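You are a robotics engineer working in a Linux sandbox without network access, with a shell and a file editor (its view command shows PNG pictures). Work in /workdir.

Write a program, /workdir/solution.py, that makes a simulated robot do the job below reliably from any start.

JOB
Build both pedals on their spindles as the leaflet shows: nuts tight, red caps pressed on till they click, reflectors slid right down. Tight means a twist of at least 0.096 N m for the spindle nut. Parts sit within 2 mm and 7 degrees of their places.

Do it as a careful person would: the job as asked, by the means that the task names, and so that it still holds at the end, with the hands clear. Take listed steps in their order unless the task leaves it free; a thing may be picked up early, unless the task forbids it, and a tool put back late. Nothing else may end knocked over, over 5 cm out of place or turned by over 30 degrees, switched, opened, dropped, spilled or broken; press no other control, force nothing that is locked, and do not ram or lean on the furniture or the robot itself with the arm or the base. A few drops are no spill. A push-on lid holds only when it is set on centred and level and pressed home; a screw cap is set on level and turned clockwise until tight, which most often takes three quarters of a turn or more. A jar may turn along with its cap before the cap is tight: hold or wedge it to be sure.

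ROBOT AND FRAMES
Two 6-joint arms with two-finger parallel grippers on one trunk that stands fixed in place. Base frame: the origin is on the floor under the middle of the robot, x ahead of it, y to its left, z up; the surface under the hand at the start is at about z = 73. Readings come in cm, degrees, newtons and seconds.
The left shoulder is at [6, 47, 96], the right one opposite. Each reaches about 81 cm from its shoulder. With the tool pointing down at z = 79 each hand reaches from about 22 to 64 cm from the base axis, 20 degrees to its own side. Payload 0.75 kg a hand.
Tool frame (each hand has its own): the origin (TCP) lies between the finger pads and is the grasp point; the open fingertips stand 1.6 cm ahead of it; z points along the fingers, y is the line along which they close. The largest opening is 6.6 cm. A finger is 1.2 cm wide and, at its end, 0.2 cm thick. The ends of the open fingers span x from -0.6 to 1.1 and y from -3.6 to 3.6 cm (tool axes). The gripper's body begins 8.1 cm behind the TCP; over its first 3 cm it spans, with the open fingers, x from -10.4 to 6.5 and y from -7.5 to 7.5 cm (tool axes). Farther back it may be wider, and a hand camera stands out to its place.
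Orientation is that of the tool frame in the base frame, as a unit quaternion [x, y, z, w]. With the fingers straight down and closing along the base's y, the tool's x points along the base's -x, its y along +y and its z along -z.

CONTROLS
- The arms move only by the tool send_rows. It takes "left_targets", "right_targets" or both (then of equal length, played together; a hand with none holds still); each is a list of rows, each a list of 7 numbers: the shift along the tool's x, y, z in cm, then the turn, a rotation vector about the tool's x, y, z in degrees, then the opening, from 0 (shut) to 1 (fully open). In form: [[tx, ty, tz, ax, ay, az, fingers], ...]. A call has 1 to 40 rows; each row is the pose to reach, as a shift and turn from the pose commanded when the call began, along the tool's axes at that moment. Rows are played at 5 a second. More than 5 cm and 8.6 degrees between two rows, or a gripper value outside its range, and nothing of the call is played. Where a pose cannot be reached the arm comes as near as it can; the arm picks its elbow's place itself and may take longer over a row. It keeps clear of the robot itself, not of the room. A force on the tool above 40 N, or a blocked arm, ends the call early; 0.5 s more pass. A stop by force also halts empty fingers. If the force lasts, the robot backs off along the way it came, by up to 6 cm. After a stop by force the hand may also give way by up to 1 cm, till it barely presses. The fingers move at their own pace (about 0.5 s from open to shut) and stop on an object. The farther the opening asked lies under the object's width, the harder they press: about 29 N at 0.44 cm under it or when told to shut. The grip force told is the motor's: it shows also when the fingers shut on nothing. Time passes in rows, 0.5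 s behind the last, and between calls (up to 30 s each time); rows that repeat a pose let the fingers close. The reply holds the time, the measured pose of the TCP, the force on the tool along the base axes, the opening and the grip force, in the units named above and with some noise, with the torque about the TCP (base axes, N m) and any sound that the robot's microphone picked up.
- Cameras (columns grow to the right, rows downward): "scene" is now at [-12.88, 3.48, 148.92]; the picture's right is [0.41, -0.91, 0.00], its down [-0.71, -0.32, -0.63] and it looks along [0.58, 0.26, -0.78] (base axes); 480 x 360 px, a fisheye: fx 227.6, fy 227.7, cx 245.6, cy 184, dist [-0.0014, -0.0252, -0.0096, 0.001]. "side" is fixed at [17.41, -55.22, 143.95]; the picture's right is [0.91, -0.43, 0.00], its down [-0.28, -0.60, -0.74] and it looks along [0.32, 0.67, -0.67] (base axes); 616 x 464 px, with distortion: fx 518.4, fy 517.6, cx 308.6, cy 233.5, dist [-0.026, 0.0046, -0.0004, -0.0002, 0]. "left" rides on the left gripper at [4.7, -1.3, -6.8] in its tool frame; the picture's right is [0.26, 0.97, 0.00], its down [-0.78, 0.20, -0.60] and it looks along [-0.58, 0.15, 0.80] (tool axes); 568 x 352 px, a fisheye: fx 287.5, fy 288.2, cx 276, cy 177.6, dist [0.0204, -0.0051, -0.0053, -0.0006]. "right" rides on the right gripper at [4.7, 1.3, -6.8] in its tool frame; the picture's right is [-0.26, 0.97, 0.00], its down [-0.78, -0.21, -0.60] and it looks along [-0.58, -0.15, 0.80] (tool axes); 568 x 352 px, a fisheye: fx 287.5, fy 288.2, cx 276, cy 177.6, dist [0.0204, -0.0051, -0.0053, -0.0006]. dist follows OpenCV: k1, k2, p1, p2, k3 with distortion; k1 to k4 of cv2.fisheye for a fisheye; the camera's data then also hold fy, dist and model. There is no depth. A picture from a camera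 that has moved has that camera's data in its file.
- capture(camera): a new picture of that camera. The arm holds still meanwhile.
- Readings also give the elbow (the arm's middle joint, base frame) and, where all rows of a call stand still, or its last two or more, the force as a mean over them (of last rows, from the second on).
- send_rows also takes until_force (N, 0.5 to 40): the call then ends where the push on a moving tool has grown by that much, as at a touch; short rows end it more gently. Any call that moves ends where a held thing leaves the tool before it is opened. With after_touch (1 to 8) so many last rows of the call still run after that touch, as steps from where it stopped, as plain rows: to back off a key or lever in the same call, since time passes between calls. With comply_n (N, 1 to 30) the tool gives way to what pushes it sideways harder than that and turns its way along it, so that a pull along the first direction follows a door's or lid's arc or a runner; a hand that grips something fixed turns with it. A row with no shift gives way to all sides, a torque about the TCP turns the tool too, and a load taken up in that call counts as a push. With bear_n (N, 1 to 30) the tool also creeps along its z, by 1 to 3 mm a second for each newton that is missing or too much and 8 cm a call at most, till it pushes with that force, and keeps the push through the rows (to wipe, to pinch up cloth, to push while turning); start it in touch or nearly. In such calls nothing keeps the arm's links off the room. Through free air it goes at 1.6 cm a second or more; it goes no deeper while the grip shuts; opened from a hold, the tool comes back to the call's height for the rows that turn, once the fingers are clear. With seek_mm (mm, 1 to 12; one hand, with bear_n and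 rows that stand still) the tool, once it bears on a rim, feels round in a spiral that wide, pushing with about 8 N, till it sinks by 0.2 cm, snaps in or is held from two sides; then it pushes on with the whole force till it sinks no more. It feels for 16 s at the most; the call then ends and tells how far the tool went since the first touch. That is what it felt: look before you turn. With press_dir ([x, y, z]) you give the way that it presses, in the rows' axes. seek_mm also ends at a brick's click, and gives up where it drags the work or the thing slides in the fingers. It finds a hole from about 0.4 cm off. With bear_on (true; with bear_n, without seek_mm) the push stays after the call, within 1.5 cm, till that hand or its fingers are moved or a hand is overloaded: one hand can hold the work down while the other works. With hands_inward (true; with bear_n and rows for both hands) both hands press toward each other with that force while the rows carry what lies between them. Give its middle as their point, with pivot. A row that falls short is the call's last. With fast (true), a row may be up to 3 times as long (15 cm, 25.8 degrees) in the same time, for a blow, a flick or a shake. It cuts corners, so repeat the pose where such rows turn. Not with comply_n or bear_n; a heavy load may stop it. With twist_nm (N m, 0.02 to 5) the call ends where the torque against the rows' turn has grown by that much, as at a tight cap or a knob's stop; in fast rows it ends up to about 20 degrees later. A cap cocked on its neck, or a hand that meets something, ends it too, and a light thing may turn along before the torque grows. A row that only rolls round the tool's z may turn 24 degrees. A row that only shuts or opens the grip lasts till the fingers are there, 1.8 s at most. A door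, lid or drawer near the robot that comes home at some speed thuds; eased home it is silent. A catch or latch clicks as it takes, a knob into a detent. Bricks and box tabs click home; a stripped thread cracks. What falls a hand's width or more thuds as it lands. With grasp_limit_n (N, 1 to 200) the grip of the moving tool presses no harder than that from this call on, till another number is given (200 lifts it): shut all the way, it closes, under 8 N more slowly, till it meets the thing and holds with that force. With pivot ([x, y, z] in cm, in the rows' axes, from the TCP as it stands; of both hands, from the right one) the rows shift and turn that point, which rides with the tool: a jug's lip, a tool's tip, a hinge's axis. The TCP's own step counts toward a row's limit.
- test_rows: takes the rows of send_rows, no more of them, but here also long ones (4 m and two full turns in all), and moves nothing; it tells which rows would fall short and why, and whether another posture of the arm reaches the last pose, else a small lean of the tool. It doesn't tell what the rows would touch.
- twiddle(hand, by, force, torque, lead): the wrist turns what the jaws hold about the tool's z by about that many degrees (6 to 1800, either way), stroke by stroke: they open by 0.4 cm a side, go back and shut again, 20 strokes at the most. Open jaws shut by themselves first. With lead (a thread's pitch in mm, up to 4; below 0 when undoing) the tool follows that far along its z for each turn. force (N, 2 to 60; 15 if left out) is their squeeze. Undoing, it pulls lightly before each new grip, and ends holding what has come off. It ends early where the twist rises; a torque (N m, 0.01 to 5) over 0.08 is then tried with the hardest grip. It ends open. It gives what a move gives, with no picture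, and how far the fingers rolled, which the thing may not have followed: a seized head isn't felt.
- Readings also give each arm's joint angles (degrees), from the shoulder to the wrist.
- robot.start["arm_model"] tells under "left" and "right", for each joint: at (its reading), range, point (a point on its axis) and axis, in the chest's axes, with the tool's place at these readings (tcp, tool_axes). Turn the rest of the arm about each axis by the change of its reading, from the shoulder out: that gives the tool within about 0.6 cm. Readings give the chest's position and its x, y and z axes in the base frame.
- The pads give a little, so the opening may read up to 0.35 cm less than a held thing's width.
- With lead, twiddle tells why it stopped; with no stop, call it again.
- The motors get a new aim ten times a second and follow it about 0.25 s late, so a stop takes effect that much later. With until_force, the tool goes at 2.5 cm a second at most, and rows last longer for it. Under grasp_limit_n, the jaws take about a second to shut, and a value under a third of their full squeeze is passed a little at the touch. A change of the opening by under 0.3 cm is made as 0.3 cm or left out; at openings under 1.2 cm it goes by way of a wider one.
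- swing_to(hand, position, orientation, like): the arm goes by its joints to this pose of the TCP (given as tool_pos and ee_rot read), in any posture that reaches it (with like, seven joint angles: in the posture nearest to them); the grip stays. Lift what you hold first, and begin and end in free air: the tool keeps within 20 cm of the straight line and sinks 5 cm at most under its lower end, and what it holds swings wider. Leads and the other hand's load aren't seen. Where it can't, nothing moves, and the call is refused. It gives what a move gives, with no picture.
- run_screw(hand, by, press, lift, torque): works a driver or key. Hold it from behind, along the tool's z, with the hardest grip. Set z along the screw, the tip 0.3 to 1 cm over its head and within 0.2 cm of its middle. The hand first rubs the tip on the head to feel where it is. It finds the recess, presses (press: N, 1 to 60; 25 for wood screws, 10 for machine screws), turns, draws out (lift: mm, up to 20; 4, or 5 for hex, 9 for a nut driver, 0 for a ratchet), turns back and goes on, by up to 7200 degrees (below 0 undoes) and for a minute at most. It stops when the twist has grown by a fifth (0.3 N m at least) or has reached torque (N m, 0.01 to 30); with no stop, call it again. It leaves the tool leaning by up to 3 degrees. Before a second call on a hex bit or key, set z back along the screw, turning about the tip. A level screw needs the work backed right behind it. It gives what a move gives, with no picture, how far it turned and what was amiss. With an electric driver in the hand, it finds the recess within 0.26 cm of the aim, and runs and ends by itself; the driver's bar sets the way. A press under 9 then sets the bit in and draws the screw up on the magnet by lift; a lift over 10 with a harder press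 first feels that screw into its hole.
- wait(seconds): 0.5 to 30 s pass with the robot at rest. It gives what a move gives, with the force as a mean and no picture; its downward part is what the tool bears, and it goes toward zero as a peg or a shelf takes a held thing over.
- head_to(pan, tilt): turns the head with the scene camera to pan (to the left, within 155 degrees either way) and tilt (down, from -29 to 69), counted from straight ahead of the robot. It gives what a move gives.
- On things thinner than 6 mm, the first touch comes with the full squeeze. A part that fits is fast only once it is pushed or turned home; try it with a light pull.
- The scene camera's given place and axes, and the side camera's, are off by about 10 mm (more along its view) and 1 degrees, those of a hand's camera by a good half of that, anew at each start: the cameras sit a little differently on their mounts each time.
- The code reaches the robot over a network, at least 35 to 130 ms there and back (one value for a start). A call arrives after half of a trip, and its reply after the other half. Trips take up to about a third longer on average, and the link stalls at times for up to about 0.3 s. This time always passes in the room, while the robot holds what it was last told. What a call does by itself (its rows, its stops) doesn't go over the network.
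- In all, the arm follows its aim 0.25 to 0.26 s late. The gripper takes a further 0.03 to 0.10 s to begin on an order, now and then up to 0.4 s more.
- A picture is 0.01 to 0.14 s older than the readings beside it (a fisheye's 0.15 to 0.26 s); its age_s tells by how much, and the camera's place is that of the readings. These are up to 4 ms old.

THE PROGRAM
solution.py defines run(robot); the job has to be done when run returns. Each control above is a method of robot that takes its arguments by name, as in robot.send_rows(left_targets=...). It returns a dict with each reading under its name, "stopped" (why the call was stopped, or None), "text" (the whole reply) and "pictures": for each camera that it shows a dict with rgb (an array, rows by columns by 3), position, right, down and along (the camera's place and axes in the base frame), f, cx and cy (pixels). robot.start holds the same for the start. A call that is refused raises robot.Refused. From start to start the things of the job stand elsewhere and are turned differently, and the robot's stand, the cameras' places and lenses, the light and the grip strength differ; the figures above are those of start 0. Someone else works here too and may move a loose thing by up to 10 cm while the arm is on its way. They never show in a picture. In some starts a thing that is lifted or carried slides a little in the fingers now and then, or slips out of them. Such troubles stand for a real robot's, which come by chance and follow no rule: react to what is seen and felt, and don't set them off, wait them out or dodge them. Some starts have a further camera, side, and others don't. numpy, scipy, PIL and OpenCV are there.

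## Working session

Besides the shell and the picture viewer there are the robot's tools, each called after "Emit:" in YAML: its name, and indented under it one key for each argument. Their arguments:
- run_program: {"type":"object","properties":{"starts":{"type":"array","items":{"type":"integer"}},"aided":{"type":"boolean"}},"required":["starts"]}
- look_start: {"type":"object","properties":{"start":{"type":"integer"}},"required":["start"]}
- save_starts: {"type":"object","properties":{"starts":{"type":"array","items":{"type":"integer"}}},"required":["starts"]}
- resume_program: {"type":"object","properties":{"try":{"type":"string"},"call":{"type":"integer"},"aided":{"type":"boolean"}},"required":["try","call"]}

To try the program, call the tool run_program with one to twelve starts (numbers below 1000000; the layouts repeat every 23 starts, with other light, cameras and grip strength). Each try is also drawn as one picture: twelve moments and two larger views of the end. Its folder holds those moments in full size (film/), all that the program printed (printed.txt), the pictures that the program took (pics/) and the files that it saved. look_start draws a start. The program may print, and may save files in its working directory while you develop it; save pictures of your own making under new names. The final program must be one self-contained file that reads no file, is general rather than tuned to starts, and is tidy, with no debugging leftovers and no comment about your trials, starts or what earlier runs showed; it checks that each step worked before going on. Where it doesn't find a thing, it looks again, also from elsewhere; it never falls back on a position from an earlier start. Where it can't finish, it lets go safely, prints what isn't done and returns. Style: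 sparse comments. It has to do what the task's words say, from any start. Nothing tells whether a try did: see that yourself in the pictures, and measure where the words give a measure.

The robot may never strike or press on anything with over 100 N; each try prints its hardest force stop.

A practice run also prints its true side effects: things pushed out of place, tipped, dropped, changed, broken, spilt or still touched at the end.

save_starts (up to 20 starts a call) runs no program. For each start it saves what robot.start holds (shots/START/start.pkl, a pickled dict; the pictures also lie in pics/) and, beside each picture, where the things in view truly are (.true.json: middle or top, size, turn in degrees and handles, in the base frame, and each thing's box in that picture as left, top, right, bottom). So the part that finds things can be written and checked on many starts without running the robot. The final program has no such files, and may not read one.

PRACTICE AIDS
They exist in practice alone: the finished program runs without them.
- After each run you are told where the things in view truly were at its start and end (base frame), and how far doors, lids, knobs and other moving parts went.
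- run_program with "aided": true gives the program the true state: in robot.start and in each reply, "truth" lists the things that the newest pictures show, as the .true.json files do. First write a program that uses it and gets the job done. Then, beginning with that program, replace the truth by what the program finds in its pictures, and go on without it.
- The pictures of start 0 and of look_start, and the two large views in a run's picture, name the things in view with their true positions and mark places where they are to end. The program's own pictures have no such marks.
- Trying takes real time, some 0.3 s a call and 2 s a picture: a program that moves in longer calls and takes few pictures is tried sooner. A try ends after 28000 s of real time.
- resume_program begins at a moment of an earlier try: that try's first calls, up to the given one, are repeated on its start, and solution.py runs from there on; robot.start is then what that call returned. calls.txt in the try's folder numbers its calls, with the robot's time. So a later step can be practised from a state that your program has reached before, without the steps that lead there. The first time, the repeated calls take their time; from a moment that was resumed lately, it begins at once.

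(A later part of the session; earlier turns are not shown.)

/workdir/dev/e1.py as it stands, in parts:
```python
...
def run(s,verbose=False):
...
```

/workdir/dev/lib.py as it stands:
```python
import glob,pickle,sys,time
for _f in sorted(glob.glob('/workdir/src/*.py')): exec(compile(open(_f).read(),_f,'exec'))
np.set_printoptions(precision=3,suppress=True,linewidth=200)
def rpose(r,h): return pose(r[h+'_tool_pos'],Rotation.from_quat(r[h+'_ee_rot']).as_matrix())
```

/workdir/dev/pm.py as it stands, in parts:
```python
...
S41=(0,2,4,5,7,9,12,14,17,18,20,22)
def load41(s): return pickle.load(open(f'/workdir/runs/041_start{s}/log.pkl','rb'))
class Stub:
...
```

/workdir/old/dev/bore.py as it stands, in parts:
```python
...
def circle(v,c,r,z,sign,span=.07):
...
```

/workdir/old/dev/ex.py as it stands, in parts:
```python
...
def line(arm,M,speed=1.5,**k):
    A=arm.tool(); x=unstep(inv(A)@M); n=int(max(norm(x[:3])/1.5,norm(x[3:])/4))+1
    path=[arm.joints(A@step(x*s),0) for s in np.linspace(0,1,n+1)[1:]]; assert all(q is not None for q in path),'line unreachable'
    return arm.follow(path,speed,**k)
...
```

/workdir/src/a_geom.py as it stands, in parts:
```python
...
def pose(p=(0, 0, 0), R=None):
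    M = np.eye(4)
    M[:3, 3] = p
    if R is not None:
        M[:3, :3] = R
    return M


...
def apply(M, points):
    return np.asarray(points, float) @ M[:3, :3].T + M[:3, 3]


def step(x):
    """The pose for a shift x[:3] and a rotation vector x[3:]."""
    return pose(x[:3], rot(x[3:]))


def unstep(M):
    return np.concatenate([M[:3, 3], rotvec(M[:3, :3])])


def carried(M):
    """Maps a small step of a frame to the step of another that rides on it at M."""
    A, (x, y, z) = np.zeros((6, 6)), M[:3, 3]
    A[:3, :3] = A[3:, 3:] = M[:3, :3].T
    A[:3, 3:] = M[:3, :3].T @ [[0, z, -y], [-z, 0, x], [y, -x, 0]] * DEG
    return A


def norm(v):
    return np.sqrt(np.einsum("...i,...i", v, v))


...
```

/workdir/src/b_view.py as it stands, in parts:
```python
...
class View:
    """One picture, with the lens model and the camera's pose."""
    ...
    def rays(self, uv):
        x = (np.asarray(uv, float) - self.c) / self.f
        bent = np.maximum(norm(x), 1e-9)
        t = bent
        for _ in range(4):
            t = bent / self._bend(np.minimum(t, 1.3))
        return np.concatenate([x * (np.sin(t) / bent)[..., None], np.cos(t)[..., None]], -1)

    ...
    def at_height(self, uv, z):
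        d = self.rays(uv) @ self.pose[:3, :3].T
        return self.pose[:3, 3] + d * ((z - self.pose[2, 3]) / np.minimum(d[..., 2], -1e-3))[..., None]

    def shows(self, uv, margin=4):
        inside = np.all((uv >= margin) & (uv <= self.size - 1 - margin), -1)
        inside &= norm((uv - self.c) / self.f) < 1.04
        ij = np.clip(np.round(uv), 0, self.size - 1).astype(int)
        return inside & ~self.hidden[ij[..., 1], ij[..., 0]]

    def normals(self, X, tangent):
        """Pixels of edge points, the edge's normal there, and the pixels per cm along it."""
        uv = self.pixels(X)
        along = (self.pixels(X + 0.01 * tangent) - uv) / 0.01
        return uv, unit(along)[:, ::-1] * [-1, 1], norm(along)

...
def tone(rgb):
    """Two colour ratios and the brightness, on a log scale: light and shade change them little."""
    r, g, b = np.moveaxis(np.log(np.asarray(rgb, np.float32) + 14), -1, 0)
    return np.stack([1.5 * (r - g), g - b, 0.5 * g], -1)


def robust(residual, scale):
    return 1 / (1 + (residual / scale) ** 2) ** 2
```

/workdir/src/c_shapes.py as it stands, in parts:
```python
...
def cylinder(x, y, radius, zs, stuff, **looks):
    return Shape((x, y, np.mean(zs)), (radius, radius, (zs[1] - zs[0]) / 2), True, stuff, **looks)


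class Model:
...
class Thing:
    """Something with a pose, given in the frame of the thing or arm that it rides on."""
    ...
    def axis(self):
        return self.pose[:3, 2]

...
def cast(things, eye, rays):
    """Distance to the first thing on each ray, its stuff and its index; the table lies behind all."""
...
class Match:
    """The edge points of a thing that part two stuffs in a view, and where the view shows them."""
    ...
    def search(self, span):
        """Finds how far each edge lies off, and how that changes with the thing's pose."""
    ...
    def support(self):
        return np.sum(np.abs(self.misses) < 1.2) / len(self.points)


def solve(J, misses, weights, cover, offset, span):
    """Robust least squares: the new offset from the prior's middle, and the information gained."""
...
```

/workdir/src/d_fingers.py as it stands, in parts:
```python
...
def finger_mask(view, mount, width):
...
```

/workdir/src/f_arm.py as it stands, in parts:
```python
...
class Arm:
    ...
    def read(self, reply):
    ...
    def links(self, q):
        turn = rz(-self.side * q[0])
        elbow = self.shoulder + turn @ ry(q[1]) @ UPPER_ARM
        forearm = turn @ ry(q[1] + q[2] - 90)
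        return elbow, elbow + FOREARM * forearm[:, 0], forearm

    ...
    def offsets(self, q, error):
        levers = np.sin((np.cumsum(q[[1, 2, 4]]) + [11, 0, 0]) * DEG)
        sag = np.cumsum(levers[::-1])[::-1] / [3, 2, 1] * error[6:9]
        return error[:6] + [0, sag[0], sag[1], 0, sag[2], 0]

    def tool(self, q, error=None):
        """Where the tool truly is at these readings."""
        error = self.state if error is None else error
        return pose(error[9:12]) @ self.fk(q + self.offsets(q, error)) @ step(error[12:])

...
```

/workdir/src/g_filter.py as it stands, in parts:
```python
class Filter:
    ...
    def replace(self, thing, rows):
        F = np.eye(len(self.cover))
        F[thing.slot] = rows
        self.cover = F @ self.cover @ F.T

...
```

```bash
cd /workdir/dev; export OMP_NUM_THREADS=1; cat > e2.py <<'E'
from e1 import *
R={}
for s in S41:
    R[s]=run(s); print(s,np.round([o[-1] for o in R[s][0]],1).min(),np.mean([o[-1] for o in R[s][0]]).round(2),flush=True)
pickle.dump(R,open('/tmp/R.pkl','wb'))
E
python e2.py; cat > ba.py <<'E'
from pm import *
R=pickle.load(open('/tmp/R.pkl','rb'))
P=dict(bx0=-17.5,bx1=13.5,by=40,lx0=-16.98,lx1=-15.31,ly=4.5,px=7.55,py=21.54,pr=.55,ph=2.1,stx=1.31,sty=.885,sth=1.37,hx=4.51,hy=10.46,hh=1.4,ys=6.2,colr=.895,colh=2.6,sr=.385,tip=10.8,
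 hubr=1.25,hubh=6.45,spr=1.11,bh=7,barw=.75,bt0=5.4,bt1=6.1,bb0=.32,bb1=1.1,wx=3.23,ex1=3.6,ex2=4.34,ew=1.1,eb=.3,et=6.1,sw=.75,lx=4.2,lw=.55,nr=.88,nh=.85,cr=1.3,ch=2.02,rt=.265,rw=.665,rh=5.6,br=.92,b1=.83,b2=.58,brh=.6)
def models(p):
    g=type('P',(),p)
    sh=[box((g.bx0,g.bx1),(-g.by,g.by),(-1.2,0),'rim',top='wood'),box((g.lx0,g.lx1),(-g.ly,g.ly),(0,.02),'paper')]; h=[box((-g.hx,g.hx),(-g.hy,g.hy),(0,g.hh),'slate',top='green')]
    b=[cylinder(0,0,g.hubr,(0,g.hubh),'black'),cylinder(0,0,g.spr,(g.hubh,g.bh),'black')]
    for s in (1,-1):
        sh+=[cylinder(g.px,s*g.py,g.pr,(0,g.ph),'peg'),cylinder(-3,s*16.5,.71,(0,.8),'peg')]+[box((-4-g.stx,-4+g.stx),(s*y-g.sty,s*y+g.sty),(0,g.sth),'peg') for y in (24.5,30)]
        h+=[cylinder(0,s*g.ys,g.colr,(g.hh,g.colh),'steel'),cylinder(0,s*g.ys,.55,(g.colh,5),'none'),cylinder(0,s*g.ys,.44,(5,9.7),'none'),cylinder(0,s*g.ys,g.sr,(9.7,g.tip),'steel')]
        b+=[box((s,s*g.wx),(-g.barw,g.barw),zs,'black') for zs in((g.bt0,g.bt1),(g.bb0,g.bb1))]+[box((s*g.wx,s*g.ex1),(-g.ew,g.ew),(g.eb,g.et),'black'),box((s*g.ex1,s*g.ex2),(-g.ew,g.ew),(g.eb,.6),'black')]
        for t in(1,-1): b+=[box((s*g.ex1,s*g.ex2),(t*g.sw,t*g.ew),(g.eb,g.et),'black'),box((s*g.lx,s*g.ex2),(t*g.lw,t*g.sw),(g.eb,g.et),'black'),box((s*3.5,s*4.1),(t*g.ew,t*1.24),(.6,5.8),'none')]
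    return dict(board=Model(sh),holder=Model(h),body=Model(b),leaflet=MODELS['leaflet'],reflector=Model([box((-g.rt,g.rt),(-g.rw,g.rw),(0,g.rh),'amber')]),nut=Model([cylinder(0,0,g.nr,(0,g.nh),'brass',rings=((.45,'none'),))]),cap=Model([cylinder(0,0,g.cr,(0,g.ch),'red')]),
      bearing=Model([cylinder(0,0,g.br,(0,g.brh),'none',top='shine',rings=((g.b1,'blue'),(g.b2,'shine'),(.42,'none')))]))
views=[];scenes={}
for s in S41[::int(sys.argv[1])]:
    L,st=load41(s); scenes[s]=[Thing(k,M) for k,M in R[s][1]]
    for n,i,C,m,m0,q,sup in R[s][0]:
        v=View(L[i][3]); v.hidden=finger_mask(v,m,L[i][2][n+'_width']); v.pose=C; v.s,v.n,v.i,v.m0,v.q=s,n,i,m0,q; v.tone=v.tone.astype(np.float32); del v.rgb; views.append(v)
names=list(P); N=len(names)
for span in (4,3,3):
    ms=models(P); dm=[]
    for k in names:
        q=dict(P); q[k]+=1e-3; m2=models(q); dm.append({a:((m2[a].centres-ms[a].centres)/1e-3,(m2[a].halves-ms[a].halves)/1e-3) for a in ms})
    HS=np.zeros((N+4,N+4)); bS=np.zeros(N+4); back=[]
    for s,sc in scenes.items():
        for t in sc: t.model=ms[t.kind]
        V=[v for v in views if v.s==s]; objs=[t for t in sc if t.kind not in('board','leaflet')]; V0=N+4+6*len(objs); NT=V0+6*len(V)
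        pr=np.r_[np.zeros(N+4),np.concatenate([1/np.array([.3,.3,.01,.02,.02,3] if t.axis[2]>.99 else [.3,.3,.3,5,5,5])**2*(100 if t.kind in('bearing','holder') else 1) for t in objs]),np.full(6*len(V),.5)]
        H=np.diag(pr); b=np.zeros(NT)
        for j,v in enumerate(V):
            v.H=np.zeros((6,6))
            for t in sc[:-1]:
                m=Match(v,t,sc)
                if len(m.points)<6: continue
                m.search(span); f=m.found
                if m.support()<.4: continue
                G=m.slopes; pts=m.points[f]; d=np.abs(pts[:,None]-t.model.centres); rr=t.model.rounds
                e=np.abs(d/t.model.halves).max(-1); e[:,rr]=np.maximum(norm(d[:,rr,:2])/t.model.halves[rr,0],d[:,rr,2]/t.model.halves[rr,2]); o=np.abs(e-1).argmin(1); u=(pts-t.model.centres[o])/t.model.halves[o]
                Jp=np.stack([np.sum(G[:,:3]*(d[t.kind][0][o]+u*d[t.kind][1][o]),1) for d in dm],1)
                Mx=inv(v.pose)@t.pose; uv,n_,_=v.normals(apply(Mx,pts),m.tangents[f]@Mx[:3,:3].T); x=uv-v.c; rad=np.sum(x*n_,1); Ji=np.c_[rad*.01,n_,rad*.01*np.sum((x/v.f)**2,1)]
                Jc=-G@carried(Mx); cols=list(range(N+4))+list(range(V0+6*j,V0+6*j+6)); J=np.c_[Jp,Ji,Jc]
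                if t in objs: k=N+4+6*objs.index(t); cols+=list(range(k,k+6)); J=np.c_[J,G]
                w=robust(m.misses,1.2); H[np.ix_(cols,cols)]+=J.T@(J*w[:,None]); b[cols]+=J.T@(w*m.misses); v.H+=Jc.T@(Jc*w[:,None])
        K=np.linalg.solve(H[N+4:,N+4:],np.c_[H[N+4:,:N+4],b[N+4:]]); HS+=H[:N+4,:N+4]-H[:N+4,N+4:]@K[:,:-1]; bS+=b[:N+4]-H[:N+4,N+4:]@K[:,-1]; back.append((K,objs,V))
    pr=np.r_[[1e9 if k in('bx0','bx1','by','b1','b2','ys','tip','bh','rh') else 100 for k in names],[1e9]*4]; x=np.linalg.solve(HS+np.diag(pr),bS)*1.3
    pr[N:]=1; print('intr',np.linalg.solve(HS+np.diag(pr),bS)[N:])
    for k,d in zip(names,x): P[k]+=float(d)
    for K,objs,V in back:
        y=(K[:,-1]*1.3-K[:,:-1]@x).reshape(-1,6)
        for t,d in zip(objs,y): t.state=t.state@step(d)
        for v,d in zip(V,y[len(objs):]): v.pose=v.pose@step(d)
    print(' '.join(f'{k}={P[k]:.3f}' for k in names),flush=True)
pickle.dump([(v.s,v.n,v.i,v.pose,v.m0,v.q,v.H) for v in views],open('/tmp/V.pkl','wb')); pickle.dump({s:[(t.kind,t.pose) for t in sc] for s,sc in scenes.items()},open('/tmp/S.pkl','wb'))
E
time python ba.py 1
```

```text
0 0.8 0.86
2 0.8 0.87
4 0.8 0.87
5 0.7 0.84
7 0.7 0.86
9 0.7 0.86
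12 0.8 0.89
14 0.7 0.86
17 0.8 0.87
18 0.8 0.87
20 0.8 0.88
22 0.8 0.89
intr [-0.001 -0.075 -0.143 -0.129]
bx0=-17.500 bx1=13.500 by=40.000 lx0=-16.971 lx1=-15.329 ly=4.515 px=7.545 py=21.537 pr=0.568 ph=2.054 stx=1.310 sty=0.910 sth=1.400 hx=4.512 hy=10.483 hh=1.376 ys=6.200 colr=0.904 colh=2.667 sr=0.370 tip=10.800 hubr=1.244 hubh=6.456 spr=1.098 bh=7.000 barw=0.786 bt0=5.376 bt1=6.106 bb0=0.265 bb1=1.118 wx=3.216 ex1=3.619 ex2=4.364 ew=1.096 eb=0.265 et=6.105 sw=0.720 lx=4.191 lw=0.540 nr=0.881 nh=0.735 cr=1.298 ch=2.005 rt=0.250 rw=0.671 rh=5.600 br=0.912 b1=0.830 b2=0.580 brh=0.622
intr [-0.014 -0.087 -0.119 -0.126]
bx0=-17.500 bx1=13.500 by=40.000 lx0=-16.974 lx1=-15.328 ly=4.516 px=7.542 py=21.537 pr=0.568 ph=2.041 stx=1.309 sty=0.920 sth=1.407 hx=4.512 hy=10.485 hh=1.370 ys=6.200 colr=0.893 colh=2.685 sr=0.361 tip=10.800 hubr=1.246 hubh=6.457 spr=1.094 bh=7.000 barw=0.782 bt0=5.372 bt1=6.095 bb0=0.251 bb1=1.111 wx=3.220 ex1=3.617 ex2=4.362 ew=1.097 eb=0.262 et=6.094 sw=0.720 lx=4.197 lw=0.543 nr=0.885 nh=0.702 cr=1.299 ch=2.007 rt=0.249 rw=0.672 rh=5.600 br=0.902 b1=0.830 b2=0.580 brh=0.629
intr [-0.03  -0.081 -0.118 -0.121]
bx0=-17.500 bx1=13.500 by=40.000 lx0=-16.974 lx1=-15.329 ly=4.516 px=7.543 py=21.536 pr=0.568 ph=2.033 stx=1.307 sty=0.925 sth=1.410 hx=4.511 hy=10.484 hh=1.369 ys=6.200 colr=0.903 colh=2.669 sr=0.356 tip=10.800 hubr=1.245 hubh=6.453 spr=1.093 bh=7.000 barw=0.781 bt0=5.369 bt1=6.097 bb0=0.247 bb1=1.112 wx=3.220 ex1=3.619 ex2=4.363 ew=1.097 eb=0.261 et=6.094 sw=0.716 lx=4.190 lw=0.543 nr=0.886 nh=0.685 cr=1.298 ch=2.010 rt=0.249 rw=0.672 rh=5.600 br=0.897 b1=0.830 b2=0.580 brh=0.639
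real	0m32.477s
user	0m30.320s
sys	0m1.939s
```

```bash
cd /workdir/dev; export OMP_NUM_THREADS=1; cat > e3.py <<'E'
from pm import *
from scipy.optimize import least_squares
V=pickle.load(open('/tmp/V.pkl','rb')); X=[];Rs=[]
for s in S41:
    L,st=load41(s)
    for n in('left','right'):
        a=Arm(Stub(st),n); W=[v for v in V if v[0]==s and v[1]==n]; m0=W[0][4]
        def res(x,raw=False):
            out=[]
            for _,_,i,C,_,q,H in W:
                T=a.tool(q,np.r_[x[:12],np.zeros(6)]); M=step(x[12:])@m0; d=unstep(inv(T@M)@C); A=carried(M); S=np.linalg.inv(H/4+1e-6*np.eye(6))+A@np.diag(np.r_[[.02]*3,[.06]*3]**2)@A.T
                out.append(unstep(inv(T)@C@inv(M)) if raw else np.linalg.solve(np.linalg.cholesky(S),d))
            return np.array(out) if raw else np.r_[np.concatenate(out),x/np.r_[[2]*6,[1]*3,[.5]*3,[.5]*3,.3,.3,.1]]
        r=least_squares(res,np.zeros(18),loss='soft_l1'); X.append(r.x); e=res(r.x,True); Rs.append(e); print(s,n[0],r.x.round(2),'|',e.std(0).round(2),round(r.cost))
X=np.array(X); print('left',X[::2].mean(0).round(2)); print('right',X[1::2].mean(0).round(2)); print('sd',X.std(0).round(2))
E
python e3.py
```

```text
0 l [ 0.09 -0.23  0.36 -0.14  0.1   3.11 -0.03 -0.22  0.18  0.03  0.03  0.08 -0.13  0.02  0.15  0.13 -0.14 -0.  ] | [0.04 0.04 0.04 0.06 0.06 0.04] 13
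0 r [-0.26 -0.03 -0.35  1.07  2.21  0.09  0.05 -0.21  0.05  0.45 -0.08 -0.07 -0.07  0.    0.07  0.05 -0.06  0.  ] | [0.07 0.05 0.04 0.17 0.25 0.05] 31
2 l [-0.59  0.18  0.    1.58 -1.06 -1.27 -0.2  -0.03 -0.05 -0.47  0.11  0.12 -0.13  0.05  0.09  0.19 -0.14  0.  ] | [0.06 0.06 0.04 0.13 0.17 0.07] 35
2 r [-0.8  -0.74  1.09  2.35 -0.1  -2.24  0.64 -1.1   0.33  0.01 -0.13  0.16 -0.17  0.03  0.13  0.09  0.08 -0.  ] | [0.08 0.04 0.08 0.11 0.15 0.08] 23
4 l [ 2.07  0.47 -0.21 -6.74  0.27  1.22 -0.03 -0.28  0.06 -0.12 -0.47  0.07 -0.15  0.01  0.06  0.07 -0.2  -0.  ] | [0.09 0.06 0.05 0.15 0.22 0.12] 53
4 r [-0.42 -0.35  0.47  1.3  -1.04 -4.12  0.16 -0.46  0.05 -0.37  0.01  0.07 -0.1  -0.01  0.06  0.01 -0.09 -0.  ] | [0.03 0.03 0.04 0.09 0.12 0.06] 14
5 l [ 0.65  0.36  0.06 -2.87  0.26  0.93 -0.35  0.23 -0.02 -0.01 -0.33  0.31 -0.14 -0.07  0.18 -0.   -0.34 -0.  ] | [0.08 0.05 0.05 0.12 0.15 0.06] 33
5 r [-0.2   0.06  0.33  0.61 -1.82 -1.56 -0.04 -0.14 -0.09 -0.55 -0.03  0.33 -0.1  -0.02  0.13 -0.03 -0.28 -0.  ] | [0.06 0.07 0.04 0.13 0.18 0.06] 19
7 l [-0.13  0.03 -0.42 -0.01  0.32  2.65  0.08  0.36 -0.41 -0.09 -0.04 -0.03 -0.05  0.03 -0.06  0.33 -0.22 -0.  ] | [0.06 0.06 0.07 0.13 0.14 0.08] 43
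7 r [-0.89 -0.34  0.38  2.76  1.28  1.12  0.19 -0.32  0.33  0.43 -0.22  0.04 -0.15  0.07  0.15 -0.05 -0.05  0.  ] | [0.07 0.04 0.05 0.09 0.18 0.06] 25
9 l [ 0.03 -0.27  0.24  0.21  2.13 -0.19  0.31 -0.49  0.27  0.66  0.03  0.07 -0.15  0.03  0.08  0.22  0.01  0.  ] | [0.05 0.06 0.05 0.09 0.16 0.1 ] 26
9 r [-0.18 -0.31  0.14  0.48  0.63 -1.64  0.21 -0.39  0.38  0.04 -0.03 -0.02 -0.1   0.07  0.13  0.14 -0.07 -0.  ] | [0.05 0.03 0.09 0.14 0.19 0.05] 19
12 l [-0.8   0.02 -0.26  2.57  1.18  1.74 -0.03 -0.26  0.18  0.11  0.18 -0.07 -0.11  0.05  0.01 -0.07 -0.11 -0.  ] | [0.06 0.05 0.06 0.07 0.17 0.06] 23
12 r [ 0.2   0.38 -0.57 -0.47  1.09  0.23 -0.05 -0.2   0.01 -0.02 -0.02  0.21 -0.17  0.01  0.16 -0.09 -0.14  0.  ] | [0.06 0.05 0.06 0.14 0.16 0.06] 28
14 l [ 0.39 -0.69  1.09 -1.92 -0.5   0.1   0.51 -0.6   0.36 -0.01 -0.34  0.24 -0.12  0.05  0.26  0.18 -0.07 -0.  ] | [0.06 0.04 0.05 0.08 0.18 0.07] 32
14 r [ 1.07  0.4  -0.25 -4.08  1.58  2.51 -0.34  0.34 -0.35  0.34  0.33  0.07 -0.16  0.08  0.04 -0.23 -0.12  0.  ] | [0.09 0.07 0.03 0.12 0.2  0.07] 38
17 l [ 0.32 -0.3   0.51 -0.75 -1.23  0.26  0.32 -0.68  0.11 -0.47  0.01  0.05 -0.12  0.    0.04  0.3  -0.23 -0.  ] | [0.04 0.04 0.05 0.07 0.12 0.05] 20
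17 r [-0.53  0.04 -0.23  1.57 -0.71  1.19 -0.05 -0.37  0.03 -0.57 -0.04 -0.   -0.15 -0.01  0.12 -0.03 -0.16  0.  ] | [0.05 0.04 0.06 0.08 0.13 0.04] 21
18 l [ 1.15  0.57 -0.36 -3.86 -0.23  1.83 -0.35  0.06  0.03 -0.23 -0.27  0.04 -0.09  0.02  0.    0.18 -0.12 -0.  ] | [0.07 0.06 0.06 0.15 0.17 0.08] 45
18 r [-0.68 -0.05  0.15  2.15 -3.4  -2.71  0.14 -0.31  0.12 -1.3  -0.19  0.22 -0.07  0.07  0.12 -0.08 -0.18 -0.  ] | [0.05 0.02 0.02 0.07 0.16 0.07] 20
20 l [ 0.09 -0.27  0.36 -0.4   0.25 -1.26  0.01 -0.15 -0.14  0.15 -0.04 -0.01 -0.09  0.08  0.05  0.02  0.02  0.  ] | [0.06 0.04 0.03 0.13 0.13 0.12] 27
20 r [ 0.2  -0.54  0.51 -1.14 -0.97 -2.52  0.39 -0.56  0.22 -0.45  0.3  -0.06 -0.11  0.02  0.11 -0.02 -0.1  -0.  ] | [0.04 0.05 0.06 0.12 0.1  0.1 ] 29
22 l [-0.35 -0.51  0.63  1.2   0.34 -0.51  0.19 -0.61  0.27  0.19  0.08 -0.04 -0.11  0.05  0.06  0.19 -0.28  0.  ] | [0.04 0.04 0.06 0.08 0.13 0.08] 26
22 r [ 0.98 -0.13  0.47 -3.67  0.87 -0.5   0.41 -0.51  0.19  0.28  0.33  0.1  -0.09  0.04 -0.04 -0.06 -0.11 -0.  ] | [0.05 0.05 0.07 0.14 0.17 0.07] 37
left [ 0.24 -0.05  0.17 -0.93  0.15  0.72  0.03 -0.22  0.07 -0.02 -0.09  0.07 -0.11  0.03  0.08  0.14 -0.15 -0.  ]
right [-0.13 -0.13  0.18  0.24 -0.03 -0.85  0.14 -0.35  0.11 -0.14  0.02  0.09 -0.12  0.03  0.1  -0.03 -0.11 -0.  ]
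sd [0.71 0.36 0.44 2.38 1.26 1.82 0.26 0.33 0.2  0.41 0.2  0.11 0.03 0.03 0.07 0.14 0.1  0.  ]
```

```bash
cd /workdir/dev; export OMP_NUM_THREADS=1; cat > e4.py <<'E'
from pm import *
from scipy.optimize import least_squares
V=pickle.load(open('/tmp/V.pkl','rb')); mode=sys.argv[1]; X=[]; cost=0; E=[]
def tool(a,q,x):
    e=np.r_[x[:12],np.zeros(6)]; T=a.tool(q,e); y=x[18:]
    if mode=='two': T[:3,:3]=a.fk(q+a.offsets(q,e)+[y[0],0,y[1],y[2],y[3],0])[:3,:3]
    if mode=='base': T[:3,:3]=rot(y[:3])@T[:3,:3]
    if mode=='tool': T[:3,:3]=T[:3,:3]@rot(y[:3])
    if mode=='both': T[:3,:3]=rot(y[:3])@T[:3,:3]@rot(y[3:])
    if mode=='waist': W=rz(-a.side*q[0]); T[:3,:3]=W@rot(y[:3])@W.T@T[:3,:3]
    return T
for s in S41:
    L,st=load41(s)
    for n in('left','right'):
        a=Arm(Stub(st),n); W=[v for v in V if v[0]==s and v[1]==n]; m0=pose((-.12,.03,.09))@W[0][4]
        def res(x,raw=False):
            out=[]
            for _,_,i,C,_,q,H in W:
                T=tool(a,q,x); M=step(x[12:18])@m0; d=unstep(inv(T@M)@C); A=carried(M); S=np.linalg.inv(H/4+1e-6*np.eye(6))+A@np.diag(np.r_[[.02]*3,[.06]*3]**2)@A.T
                out.append(unstep(inv(T)@C@inv(M)) if raw else np.linalg.solve(np.linalg.cholesky(S),d))
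            return np.array(out) if raw else np.r_[np.concatenate(out),x/np.r_[[2]*6,[1]*3,[.5]*3,[.05]*3,.3,.3,.1,[2]*6]]
        r=least_squares(res,np.zeros(24),loss='soft_l1',max_nfev=12); X.append(r.x); e=res(r.x,True); E.append(e); cost+=r.cost
        if len(sys.argv)>2: print(s,n[0],r.x[np.r_[:12,18:24]].round(2),round(r.cost))
print(mode,round(cost),np.vstack(E).std(0),'\n  sd',np.array(X).std(0).round(2),'\n  mean',np.array(X).mean(0).round(2))
E
(for m in none two base; do python e4.py $m; done) & (for m in tool both waist; do python e4.py $m; done); wait
```

```text
none 763 [0.063 0.049 0.057 0.117 0.168 0.078] 
  sd [0.69 0.28 0.38 2.37 1.18 1.51 0.21 0.26 0.19 0.41 0.21 0.14 0.03 0.03 0.05 0.13 0.1  0.43 0.   0.   0.   0.   0.   0.  ] 
  mean [ 0.05 -0.1   0.13 -0.34  0.09 -0.01  0.09 -0.24  0.04 -0.09 -0.04  0.06  0.   -0.   -0.01  0.06 -0.14 -0.19  0.    0.    0.    0.    0.    0.  ]
tool 731 [0.064 0.05  0.057 0.119 0.171 0.077] 
  sd [0.69 0.29 0.37 2.36 1.22 0.85 0.21 0.26 0.17 0.42 0.22 0.1  0.03 0.03 0.02 0.02 0.03 0.25 0.12 0.09 0.77 0.   0.   0.  ] 
  mean [ 0.05 -0.08  0.13 -0.34  0.07 -0.06  0.08 -0.22  0.05 -0.08 -0.04  0.09  0.   -0.    0.    0.   -0.03 -0.05  0.06 -0.11 -0.37  0.    0.    0.  ]
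both 698 [0.056 0.05  0.061 0.113 0.163 0.074] 
  sd [0.67 0.26 0.42 2.09 1.25 0.89 0.22 0.26 0.19 0.42 0.18 0.15 0.03 0.03 0.02 0.02 0.03 0.18 0.44 0.32 0.2  0.12 0.09 0.82] 
  mean [ 0.06 -0.27  0.24 -0.14 -0.01 -0.01  0.21 -0.35  0.15 -0.06 -0.02  0.02  0.   -0.    0.01  0.   -0.02 -0.08  0.14 -0.05 -0.07  0.04 -0.11 -0.36]
two 805 [0.06  0.056 0.069 0.14  0.187 0.084] 
  sd [0.68 0.26 0.38 1.96 1.15 1.54 0.2  0.25 0.16 0.43 0.15 0.13 0.04 0.03 0.03 0.13 0.1  0.33 0.26 0.19 0.55 0.2  0.   0.  ] 
  mean [ 0.08 -0.25  0.15 -0.13 -0.09 -0.14  0.18 -0.22  0.08 -0.07 -0.01  0.03 -0.    0.    0.03  0.05 -0.11 -0.17 -0.07  0.1  -0.23  0.15  0.    0.  ]
waist 733 [0.056 0.05  0.062 0.116 0.164 0.077] 
  sd [0.69 0.28 0.47 2.14 1.21 1.63 0.21 0.31 0.18 0.42 0.17 0.14 0.03 0.03 0.02 0.13 0.1  0.23 0.49 0.18 0.16 0.   0.   0.  ] 
  mean [ 0.07 -0.31  0.21 -0.13  0.   -0.05  0.25 -0.35  0.12 -0.07 -0.03 -0.02  0.   -0.    0.01  0.04 -0.13 -0.1   0.06  0.17  0.03  0.    0.    0.  ]
base 819 [0.056 0.058 0.065 0.13  0.163 0.084] 
  sd [0.62 0.3  0.43 2.02 1.28 1.5  0.21 0.29 0.19 0.44 0.2  0.18 0.03 0.03 0.03 0.14 0.1  0.41 0.51 0.39 0.25 0.   0.   0.  ] 
  mean [ 0.04 -0.25  0.25 -0.1  -0.04 -0.07  0.2  -0.35  0.15 -0.07 -0.03  0.04  0.   -0.    0.02  0.05 -0.12 -0.11  0.07 -0.07 -0.    0.    0.    0.  ]
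```

```bash
cd /workdir/dev; export OMP_NUM_THREADS=1; python - <<'E'
s=open('e4.py').read()
s=s.replace("    if mode=='two'","""    def grav(com):
        _,w,fa=a.links(q); R=T[:3,:3]; tq=np.cross(R@com,-EZ); return np.array([tq@fa[:,0],tq@(fa@rx(-a.side*q[3]))[:,1],tq@R[:,2]])
    if mode=='cyc':
        c,s_=np.cos(q*DEG),np.sin(q*DEG); e[3:6]+=y[:3]*c[3:]+y[3:]*s_[3:]; T=a.tool(q,e)
    if mode=='grav': e[3:6]+=y[:3]*grav(np.array([0,0,1.]))+y[3:]*grav(np.array([1.,0,0])); T=a.tool(q,e)
    if mode=='sign': e[3:6]+=y[:3]*grav(np.array([0,0,1.]))+y[3:]*np.tanh(8*grav(np.array([-.05,0,1.]))); T=a.tool(q,e)
    if mode=='len': el,w,fa=a.links(q); T[:3,3]+=fa@y[:3]*.2+(rz(-a.side*q[0])@ry(q[1]))@y[3:]*.2
    if mode=='two'""")
open('e4.py','w').write(s)
E
(for m in cyc grav; do python e4.py $m; done) & (for m in sign len; do python e4.py $m; done); wait
```

```text
cyc 805 [0.065 0.056 0.056 0.127 0.169 0.082] 
  sd [0.65 0.22 0.3  1.53 0.85 1.5  0.19 0.25 0.3  0.41 0.26 0.1  0.03 0.05 0.02 0.14 0.11 0.4  1.04 0.26 0.04 0.16 0.64 0.04] 
  mean [ 0.06 -0.01  0.03 -0.31 -0.17  0.04  0.05 -0.17 -0.05 -0.1  -0.06  0.08  0.01 -0.01 -0.01  0.05 -0.15 -0.18 -0.05  0.2   0.01  0.07  0.21 -0.01]
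sign 725 [0.063 0.05  0.054 0.116 0.164 0.074] 
  sd [0.68 0.25 0.35 2.37 1.21 1.57 0.2  0.27 0.2  0.42 0.21 0.11 0.03 0.03 0.04 0.13 0.09 0.4  0.43 0.39 0.   0.09 0.12 0.38] 
  mean [ 0.06 -0.07  0.04 -0.34  0.11 -0.03  0.11 -0.21 -0.19 -0.1  -0.04  0.05 -0.   -0.   -0.01  0.06 -0.16 -0.2   0.07 -0.04  0.   -0.03  0.11 -0.05]
len 658 [0.055 0.046 0.051 0.111 0.162 0.076] 
  sd [0.7  0.23 0.29 2.39 1.19 1.48 0.17 0.25 0.2  0.41 0.2  0.11 0.03 0.03 0.02 0.13 0.1  0.47 0.38 0.51 0.42 0.2  0.51 0.25] 
  mean [ 0.05 -0.02  0.02 -0.36  0.12 -0.01  0.02 -0.15  0.01 -0.11 -0.02  0.01  0.   -0.    0.01  0.06 -0.13 -0.2   0.19 -0.05 -0.06  0.09 -0.05  0.57]
grav 754 [0.063 0.048 0.055 0.113 0.165 0.075] 
  sd [0.71 0.28 0.37 2.37 1.16 1.36 0.19 0.22 0.24 0.41 0.2  0.14 0.02 0.03 0.03 0.13 0.14 0.54 0.15 0.33 0.   0.1  0.09 0.52] 
  mean [ 0.05 -0.07  0.11 -0.34  0.09 -0.04  0.07 -0.24 -0.22 -0.09 -0.04  0.05  0.   -0.   -0.01  0.06 -0.15 -0.23 -0.02  0.32  0.    0.01 -0.01 -0.05]
```

```bash
cd /workdir; ls runs/028_start0/pics | tail -5; ls runs/032_start0/pics runs/036_start0/pics runs/038_start0/pics | grep png | tr '\n' ' '; ls runs/028_start0/*.png runs/032_start0/*.png
```

```text
225_right.png
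232_right.json
232_right.png
241_right.json
241_right.png
349_right.png 354_right.png 358_right.png 362_right.png 365_right.png 370_right.png 375_right.png 501_right.png 504_right.png 509_right.png 511_right.png 514_right.png 516_right.png 518_right.png 522_right.png 527_right.png 530_right.png 537_right.png 540_right.png 546_right.png 552_right.png 562_right.png 574_right.png 578_right.png 591_right.png 594_right.png 597_right.png 600_right.png 604_right.png 607_right.png 610_right.png 614_right.png 615_right.png 618_right.png 624_right.png 629_right.png 634_right.png 639_right.png 645_right.png 649_right.png 655_right.png 658_right.png 663_right.png 674_right.png 687_right.png 697_right.png 708_right.png 713_right.png runs/028_start0/film.png
runs/028_start0/v009_pre.png
runs/028_start0/v010_pre2.png
runs/028_start0/v011_shut.png
runs/028_start0/v012_lifted.png
runs/028_start0/v013_align.png
runs/028_start0/v014_align.png
runs/028_start0/v015_down.png
runs/028_start0/v016_released.png
runs/028_start0/v017_pre.png
runs/028_start0/v018_pre2.png
runs/028_start0/v019_shut.png
runs/028_start0/v020_lifted.png
runs/028_start0/v021_align.png
runs/028_start0/v022_align.png
runs/032_start0/film.png
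runs/032_start0/v025_pre.png
runs/032_start0/v026_pre2.png
runs/032_start0/v027_shut.png
runs/032_start0/v028_lifted.png
runs/032_start0/v029_align.png
runs/032_start0/v030_align.png
```

```bash
cd /workdir; python - <<'E'
import pickle,cv2,numpy as np
ims=[]
for r,n in (('028',13),('028',15),('028',17),('028',18),('028',20),('028',22),('032',25),('032',26),('032',28),('032',30)):
    rgb=pickle.load(open(f'runs/{r}_start0/v{n:03d}.pkl','rb'))[0]
    ims.append(cv2.resize(rgb[70:260,170:360,::-1],None,fx=1.65,fy=1.65,interpolation=cv2.INTER_CUBIC))
for f in ('038_start0/pics/697_right.png','036_start0/pics/546_right.png'):
    ims.append(cv2.resize(cv2.imread('runs/'+f)[70:260,170:360],None,fx=1.65,fy=1.65,interpolation=cv2.INTER_CUBIC))
cv2.imwrite('/tmp/a.png',np.vstack([np.hstack(ims[i:i+4]) for i in (0,4,8)]))
E
```

```text
(no output)
```

View /tmp/a.png

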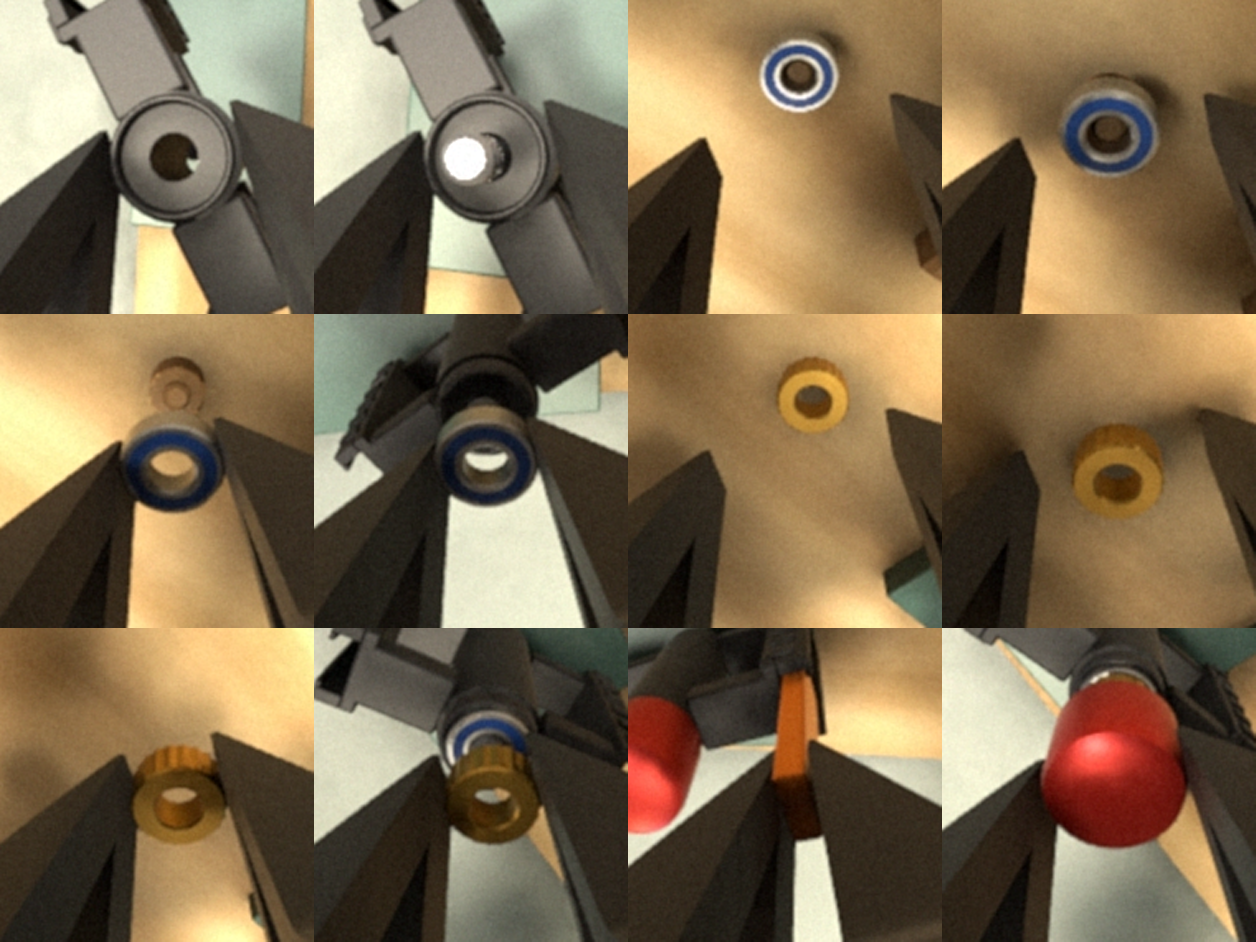

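```bash
cd /workdir/dev; export OMP_NUM_THREADS=1; cat > e5.py <<'E'
from pm import *
V=pickle.load(open('/tmp/V.pkl','rb')); S=pickle.load(open('/tmp/S.pkl','rb')); D={k:[] for k in STUFF}; tints=[]
for s in S41:
    L,st=load41(s); sc=[Thing(k,M) for k,M in S[s]]
    for _,n,i,C,m0,q,H in [v for v in V if v[0]==s][::2]:
        v=View(L[i][3]); v.pose=C; v.hidden=finger_mask(v,m0,6.6)
        uv=np.stack(np.meshgrid(np.arange(0,568,2),np.arange(0,352,2)),-1); r=v.rays(uv.reshape(-1,2))@C[:3,:3].T
        d,stf,w=cast(sc,C[:3,3],r); g=v.at_height(uv,TABLE); stf=stf.reshape(uv.shape[:2]); ok=v.shows(uv)&((stf>0)|((g[...,0]>27)&(g[...,0]<72)&(np.abs(g[...,1])<42)))
        T=v.tone[::2,::2]; wood=ok&(stf==STUFF['wood'])
        if wood.sum()<500: continue
        tint=np.median(T[wood],0)-TONES[STUFF['wood']]; tints.append(tint)
        for k,j in STUFF.items():
            m=ndimage.binary_erosion(ok&(stf==j),iterations=1 if k in('wood','table','green','black','red') else 0) if k in('wood','table','green','black','red') else ok&(stf==j)
            D[k].append((T[m]-tint)[::20 if k in('wood','table','green','none') else 1])
print('tint',np.percentile(tints,[1,10,50,90,99],axis=0).T)
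im=np.full((700,1000,3),255,np.uint8); im2=im.copy()
for k in ('wood','table','green','black','peg','red','amber','brass','blue','steel','paper'):
    X=np.vstack(D[k]); print(k,len(X),TONES[STUFF[k]].round(2),*[np.percentile(X[:,c],[.5,5,50,95,99.5]).round(2) for c in range(3)])
    X=X[np.random.permutation(len(X))[:5000]]; col=COLOURS[k][::-1] if k not in('brass','peg','steel','paper') else dict(brass=(0,200,200),peg=(200,0,200),steel=(255,200,0),paper=(0,255,0))[k]
    for x in X: cv2.circle(im,(int(200+x[0]*250),int(500-x[1]*350)),1,col,-1)
for a in np.arange(-.5,3.1,.5): cv2.line(im,(int(200+a*250),0),(int(200+a*250),700),(0,0,0),1); cv2.line(im,(0,int(500-a*350)),(1000,int(500-a*350)),(0,0,0),1)
cv2.imwrite('/tmp/a.png',im)
E
python e5.py
```

```text
tint [[-0.167 -0.074 -0.018  0.029  0.103]
 [-0.094 -0.065 -0.038  0.003  0.041]
 [-0.156 -0.12  -0.044  0.024  0.084]]
wood 111431 [0.33 0.41 2.62] [0.15 0.28 0.33 0.38 0.41] [0.34 0.37 0.41 0.46 0.49] [2.27 2.42 2.62 2.71 2.76]
table 54668 [0.   0.09 2.58] [-0.    0.01  0.03  0.06  0.09] [0.11 0.13 0.14 0.17 0.18] [2.28 2.47 2.65 2.73 2.78]
green 15161 [-0.48  0.15  2.46] [-0.3  -0.28 -0.22 -0.09 -0.03] [0.13 0.15 0.18 0.21 0.25] [2.25 2.33 2.47 2.55 2.6 ]
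black 46384 [0.06 0.04 1.98] [0.06 0.08 0.15 0.27 0.35] [0.05 0.08 0.13 0.26 0.35] [1.51 1.72 2.   2.22 2.27]
peg 24688 [0.47 0.5  2.35] [0.34 0.38 0.47 0.64 0.78] [0.35 0.39 0.47 0.64 0.78] [1.87 2.05 2.33 2.57 2.63]
red 18319 [2.17 0.05 1.87] [0.3  0.82 1.65 1.99 2.44] [0.06 0.11 0.22 0.54 0.62] [1.4  1.67 2.07 2.54 2.76]
amber 18602 [0.98 1.34 2.37] [0.25 0.56 0.91 1.08 1.13] [0.22 0.45 0.92 1.48 1.73] [1.93 2.09 2.29 2.6  2.74]
brass 11060 [0.44 1.   2.51] [0.01 0.06 0.37 0.61 0.71] [0.06 0.15 0.63 0.96 1.18] [2.12 2.27 2.56 2.8  2.86]
blue 4700 [-0.31 -0.44  2.33] [-0.19 -0.1   0.    0.13  0.21] [-0.27 -0.2  -0.07  0.05  0.14] [2.21 2.36 2.52 2.66 2.74]
steel 14542 [0.07 0.08 2.5 ] [-0.23 -0.19  0.05  0.18  0.29] [0.05 0.08 0.12 0.2  0.32] [2.   2.11 2.39 2.65 2.72]
paper 29240 [0.05 0.08 2.75] [-0.03  0.    0.08  0.15  0.2 ] [0.03 0.06 0.13 0.21 0.26] [2.51 2.6  2.76 2.85 2.89]
```

View /tmp/a.png

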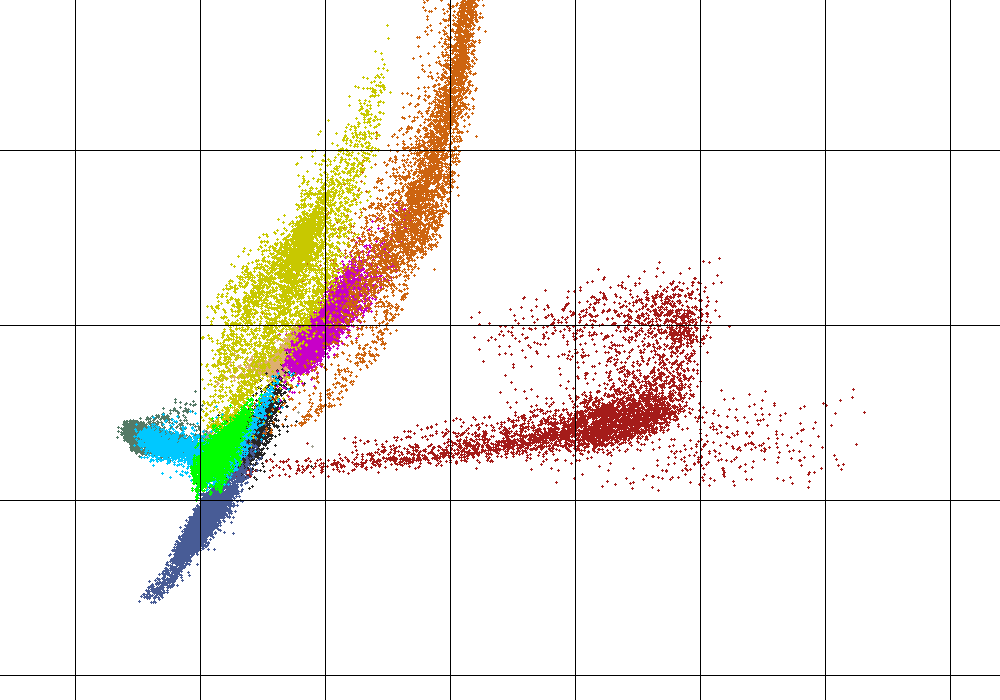

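```bash
cd /workdir/runs; for n in 011 012 013; do grep -h "pick(" ${n}_start*/solution.py | head -2 | cut -c1-250; grep -h "shut " ${n}_start*/printed.txt | head -3 | cut -c1-200; done; grep -h -i "sink\|shut\|True\|False" 028_start0/printed.txt | cut -c1-420 | head; cat 027_start0/printed.txt | cut -c1-260 | tail -14; sed -n '/def sync/,$p' ../src/f_arm.py | grep -n "tool()"; head -30 028_start0/calls.txt | cut -c1-150 | tail -4
```

```text
    pick(b,arm,body,-15,tilt,6.2,4.5)
    pick(b,arm,body,-15,tilt,6.2,4.5)
  25 shut       [  5.3  -15.45   7.52] w 2.4 28.7 F [1.6 1.  0.5] held None
  27 LOOK 5 shut sup 0.91 [-0.02 -0.07 -0.03] ('body', 0.58, ([  6.29, -15.33,   0.04]), 'moved', ([ 0.09, -0.02,  0.03]), 'tilt', ([-0.5,  0.5]), 19.4)
  25 shut       [  9.63 -19.96   7.55] w 2.41 29.6 F [-2.  -0.8  1.1] held None
    pick(b,arm,t,-15,tilt,0.15,3.6)
settle True
  81 shut       [  5.21 -15.17   7.38] w 2.38 29.1 F [-0.4 -0.3 -0.2] held None
  83 LOOK 11 shut sup 0.91 [-0.02 -0.08 -0.03] ('body', 0.66, ([  6.2 , -15.27,   0.05]), 'moved', ([ 0.11, -0.03,  0.03]), 'tilt', ([-0.8,  0.8]), 19.1)
settle True 3 [-0.04  0.01  8.48]
settle True 0 [0.01 0.   8.47]
113   sink (4,-7,805) (3,-2,749) (11,8,725) (0,2,679) (1,-9,615) (5,-7,588) (4,-4,532) (1,-11,485) (-4,-7,430) (4,-8,377) (1,-6,319) (6,-2,278) (-7,-3,233) (-6,-3,231) (-6,-2,231) (-5,-2,231) [-10.1  -9.9   7.3]
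118   sink (12,11,239) (11,10,240) (10,9,240) (13,12,240) [5.9 1.9 5.5]
127   sink (17,2,238) (17,4,237) (16,6,238) (16,6,238) [-6.6 -5.6  6.9]
133   sink (-4,7,236) (1,7,235) (0,9,234) (-1,9,233) [-2.1 -1.6  7.3]
140   sink (11,7,238) (13,10,237) (14,11,237) (14,11,237) [ 1.1 -4.5 10.1]
  29 LOOK 4 survey sup 0.89 [ 0.27 -0.07 -0.06]
  32 LOOK 5 survey sup 0.86 [-0.02 -0.1  -0.05]
room 0.20599462319663875 0.6296007492264124
  36 LOOK 6 pre sup 0.89 [0.05 0.02 0.  ]
  42 spindle    [-0.3  -6.76  2.78] w 1.84 29.0 F [6.1 3.7 2. ] held None
0.25 [(array([-3.3,  0.3, -0.1]), array([14.2, -9. , -7.4])), (array([-3.4, -0.2, -0.1]), array([13.9,  8.5, -6.5]))] ([-3.2, 0.0, 5.4], 0.0, 0)
0.5 [(array([-6.8,  0.6, -0.1]), array([12.1, -7.4, -6.8])), (array([-6.8, -0.2, -0.1]), array([11.3,  6.5, -7.5]))] ([-6.5, 0.2, 5.4], 0.0, 0)
0.75 [(array([-10.4,   0.8,  -0.1]), array([ 9.7, -4.9, -5.9])), (array([-10.4,  -0.3,  -0.2]), array([ 8.9,  1.8, -8.2]))] ([-10.0, 0.3, 5.4], 0.0, 0)
1.0 [(array([-14.1,   1. ,  -0.1]), array([10.8, -5.2, -7.6])), (array([-14.1,  -0.3,  -0.2]), array([10.5,  3.3, -6.9]))] ([-13.6, 0.4, 5.4], 0.0, 0)
  60 LOOK 7 moved sup 0.86 [0.41 0.01 0.01] ('holder', 0.6, ([-13.29,   0.44,   0.  ]), 'moved', ([0.78, 0.08, 0.  ]), 'tilt', ([-0., -0.]), -0.9)
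([-13.8, 0.3, 5.4], -1.0, 0)
  66 LOOK 8 moved sup 0.88 [ 0.39 -0.1  -0.21] ('holder', 0.77, ([-13.28,   0.44,   0.  ]), 'moved', ([0.01, 0.01, 0.  ]), 'tilt', ([-0., -0.]), -0.7)
([-13.8, 0.3, 5.4], -1.0, 0)
CHECKPOINT moved call 67
69:            miss = apply(M, point) - apply(self.tool(), point)
71:            if level and norm(miss[:2]) < within and norm(rotvec(M[:3, :3] @ self.tool()[:3, :3].T)) < 1.2:
79:        here = self.tool()
27 35.2 s send_rows
28 36.0 s send_rows
29 36.2 s capture
30 37.5 s send_rows
```

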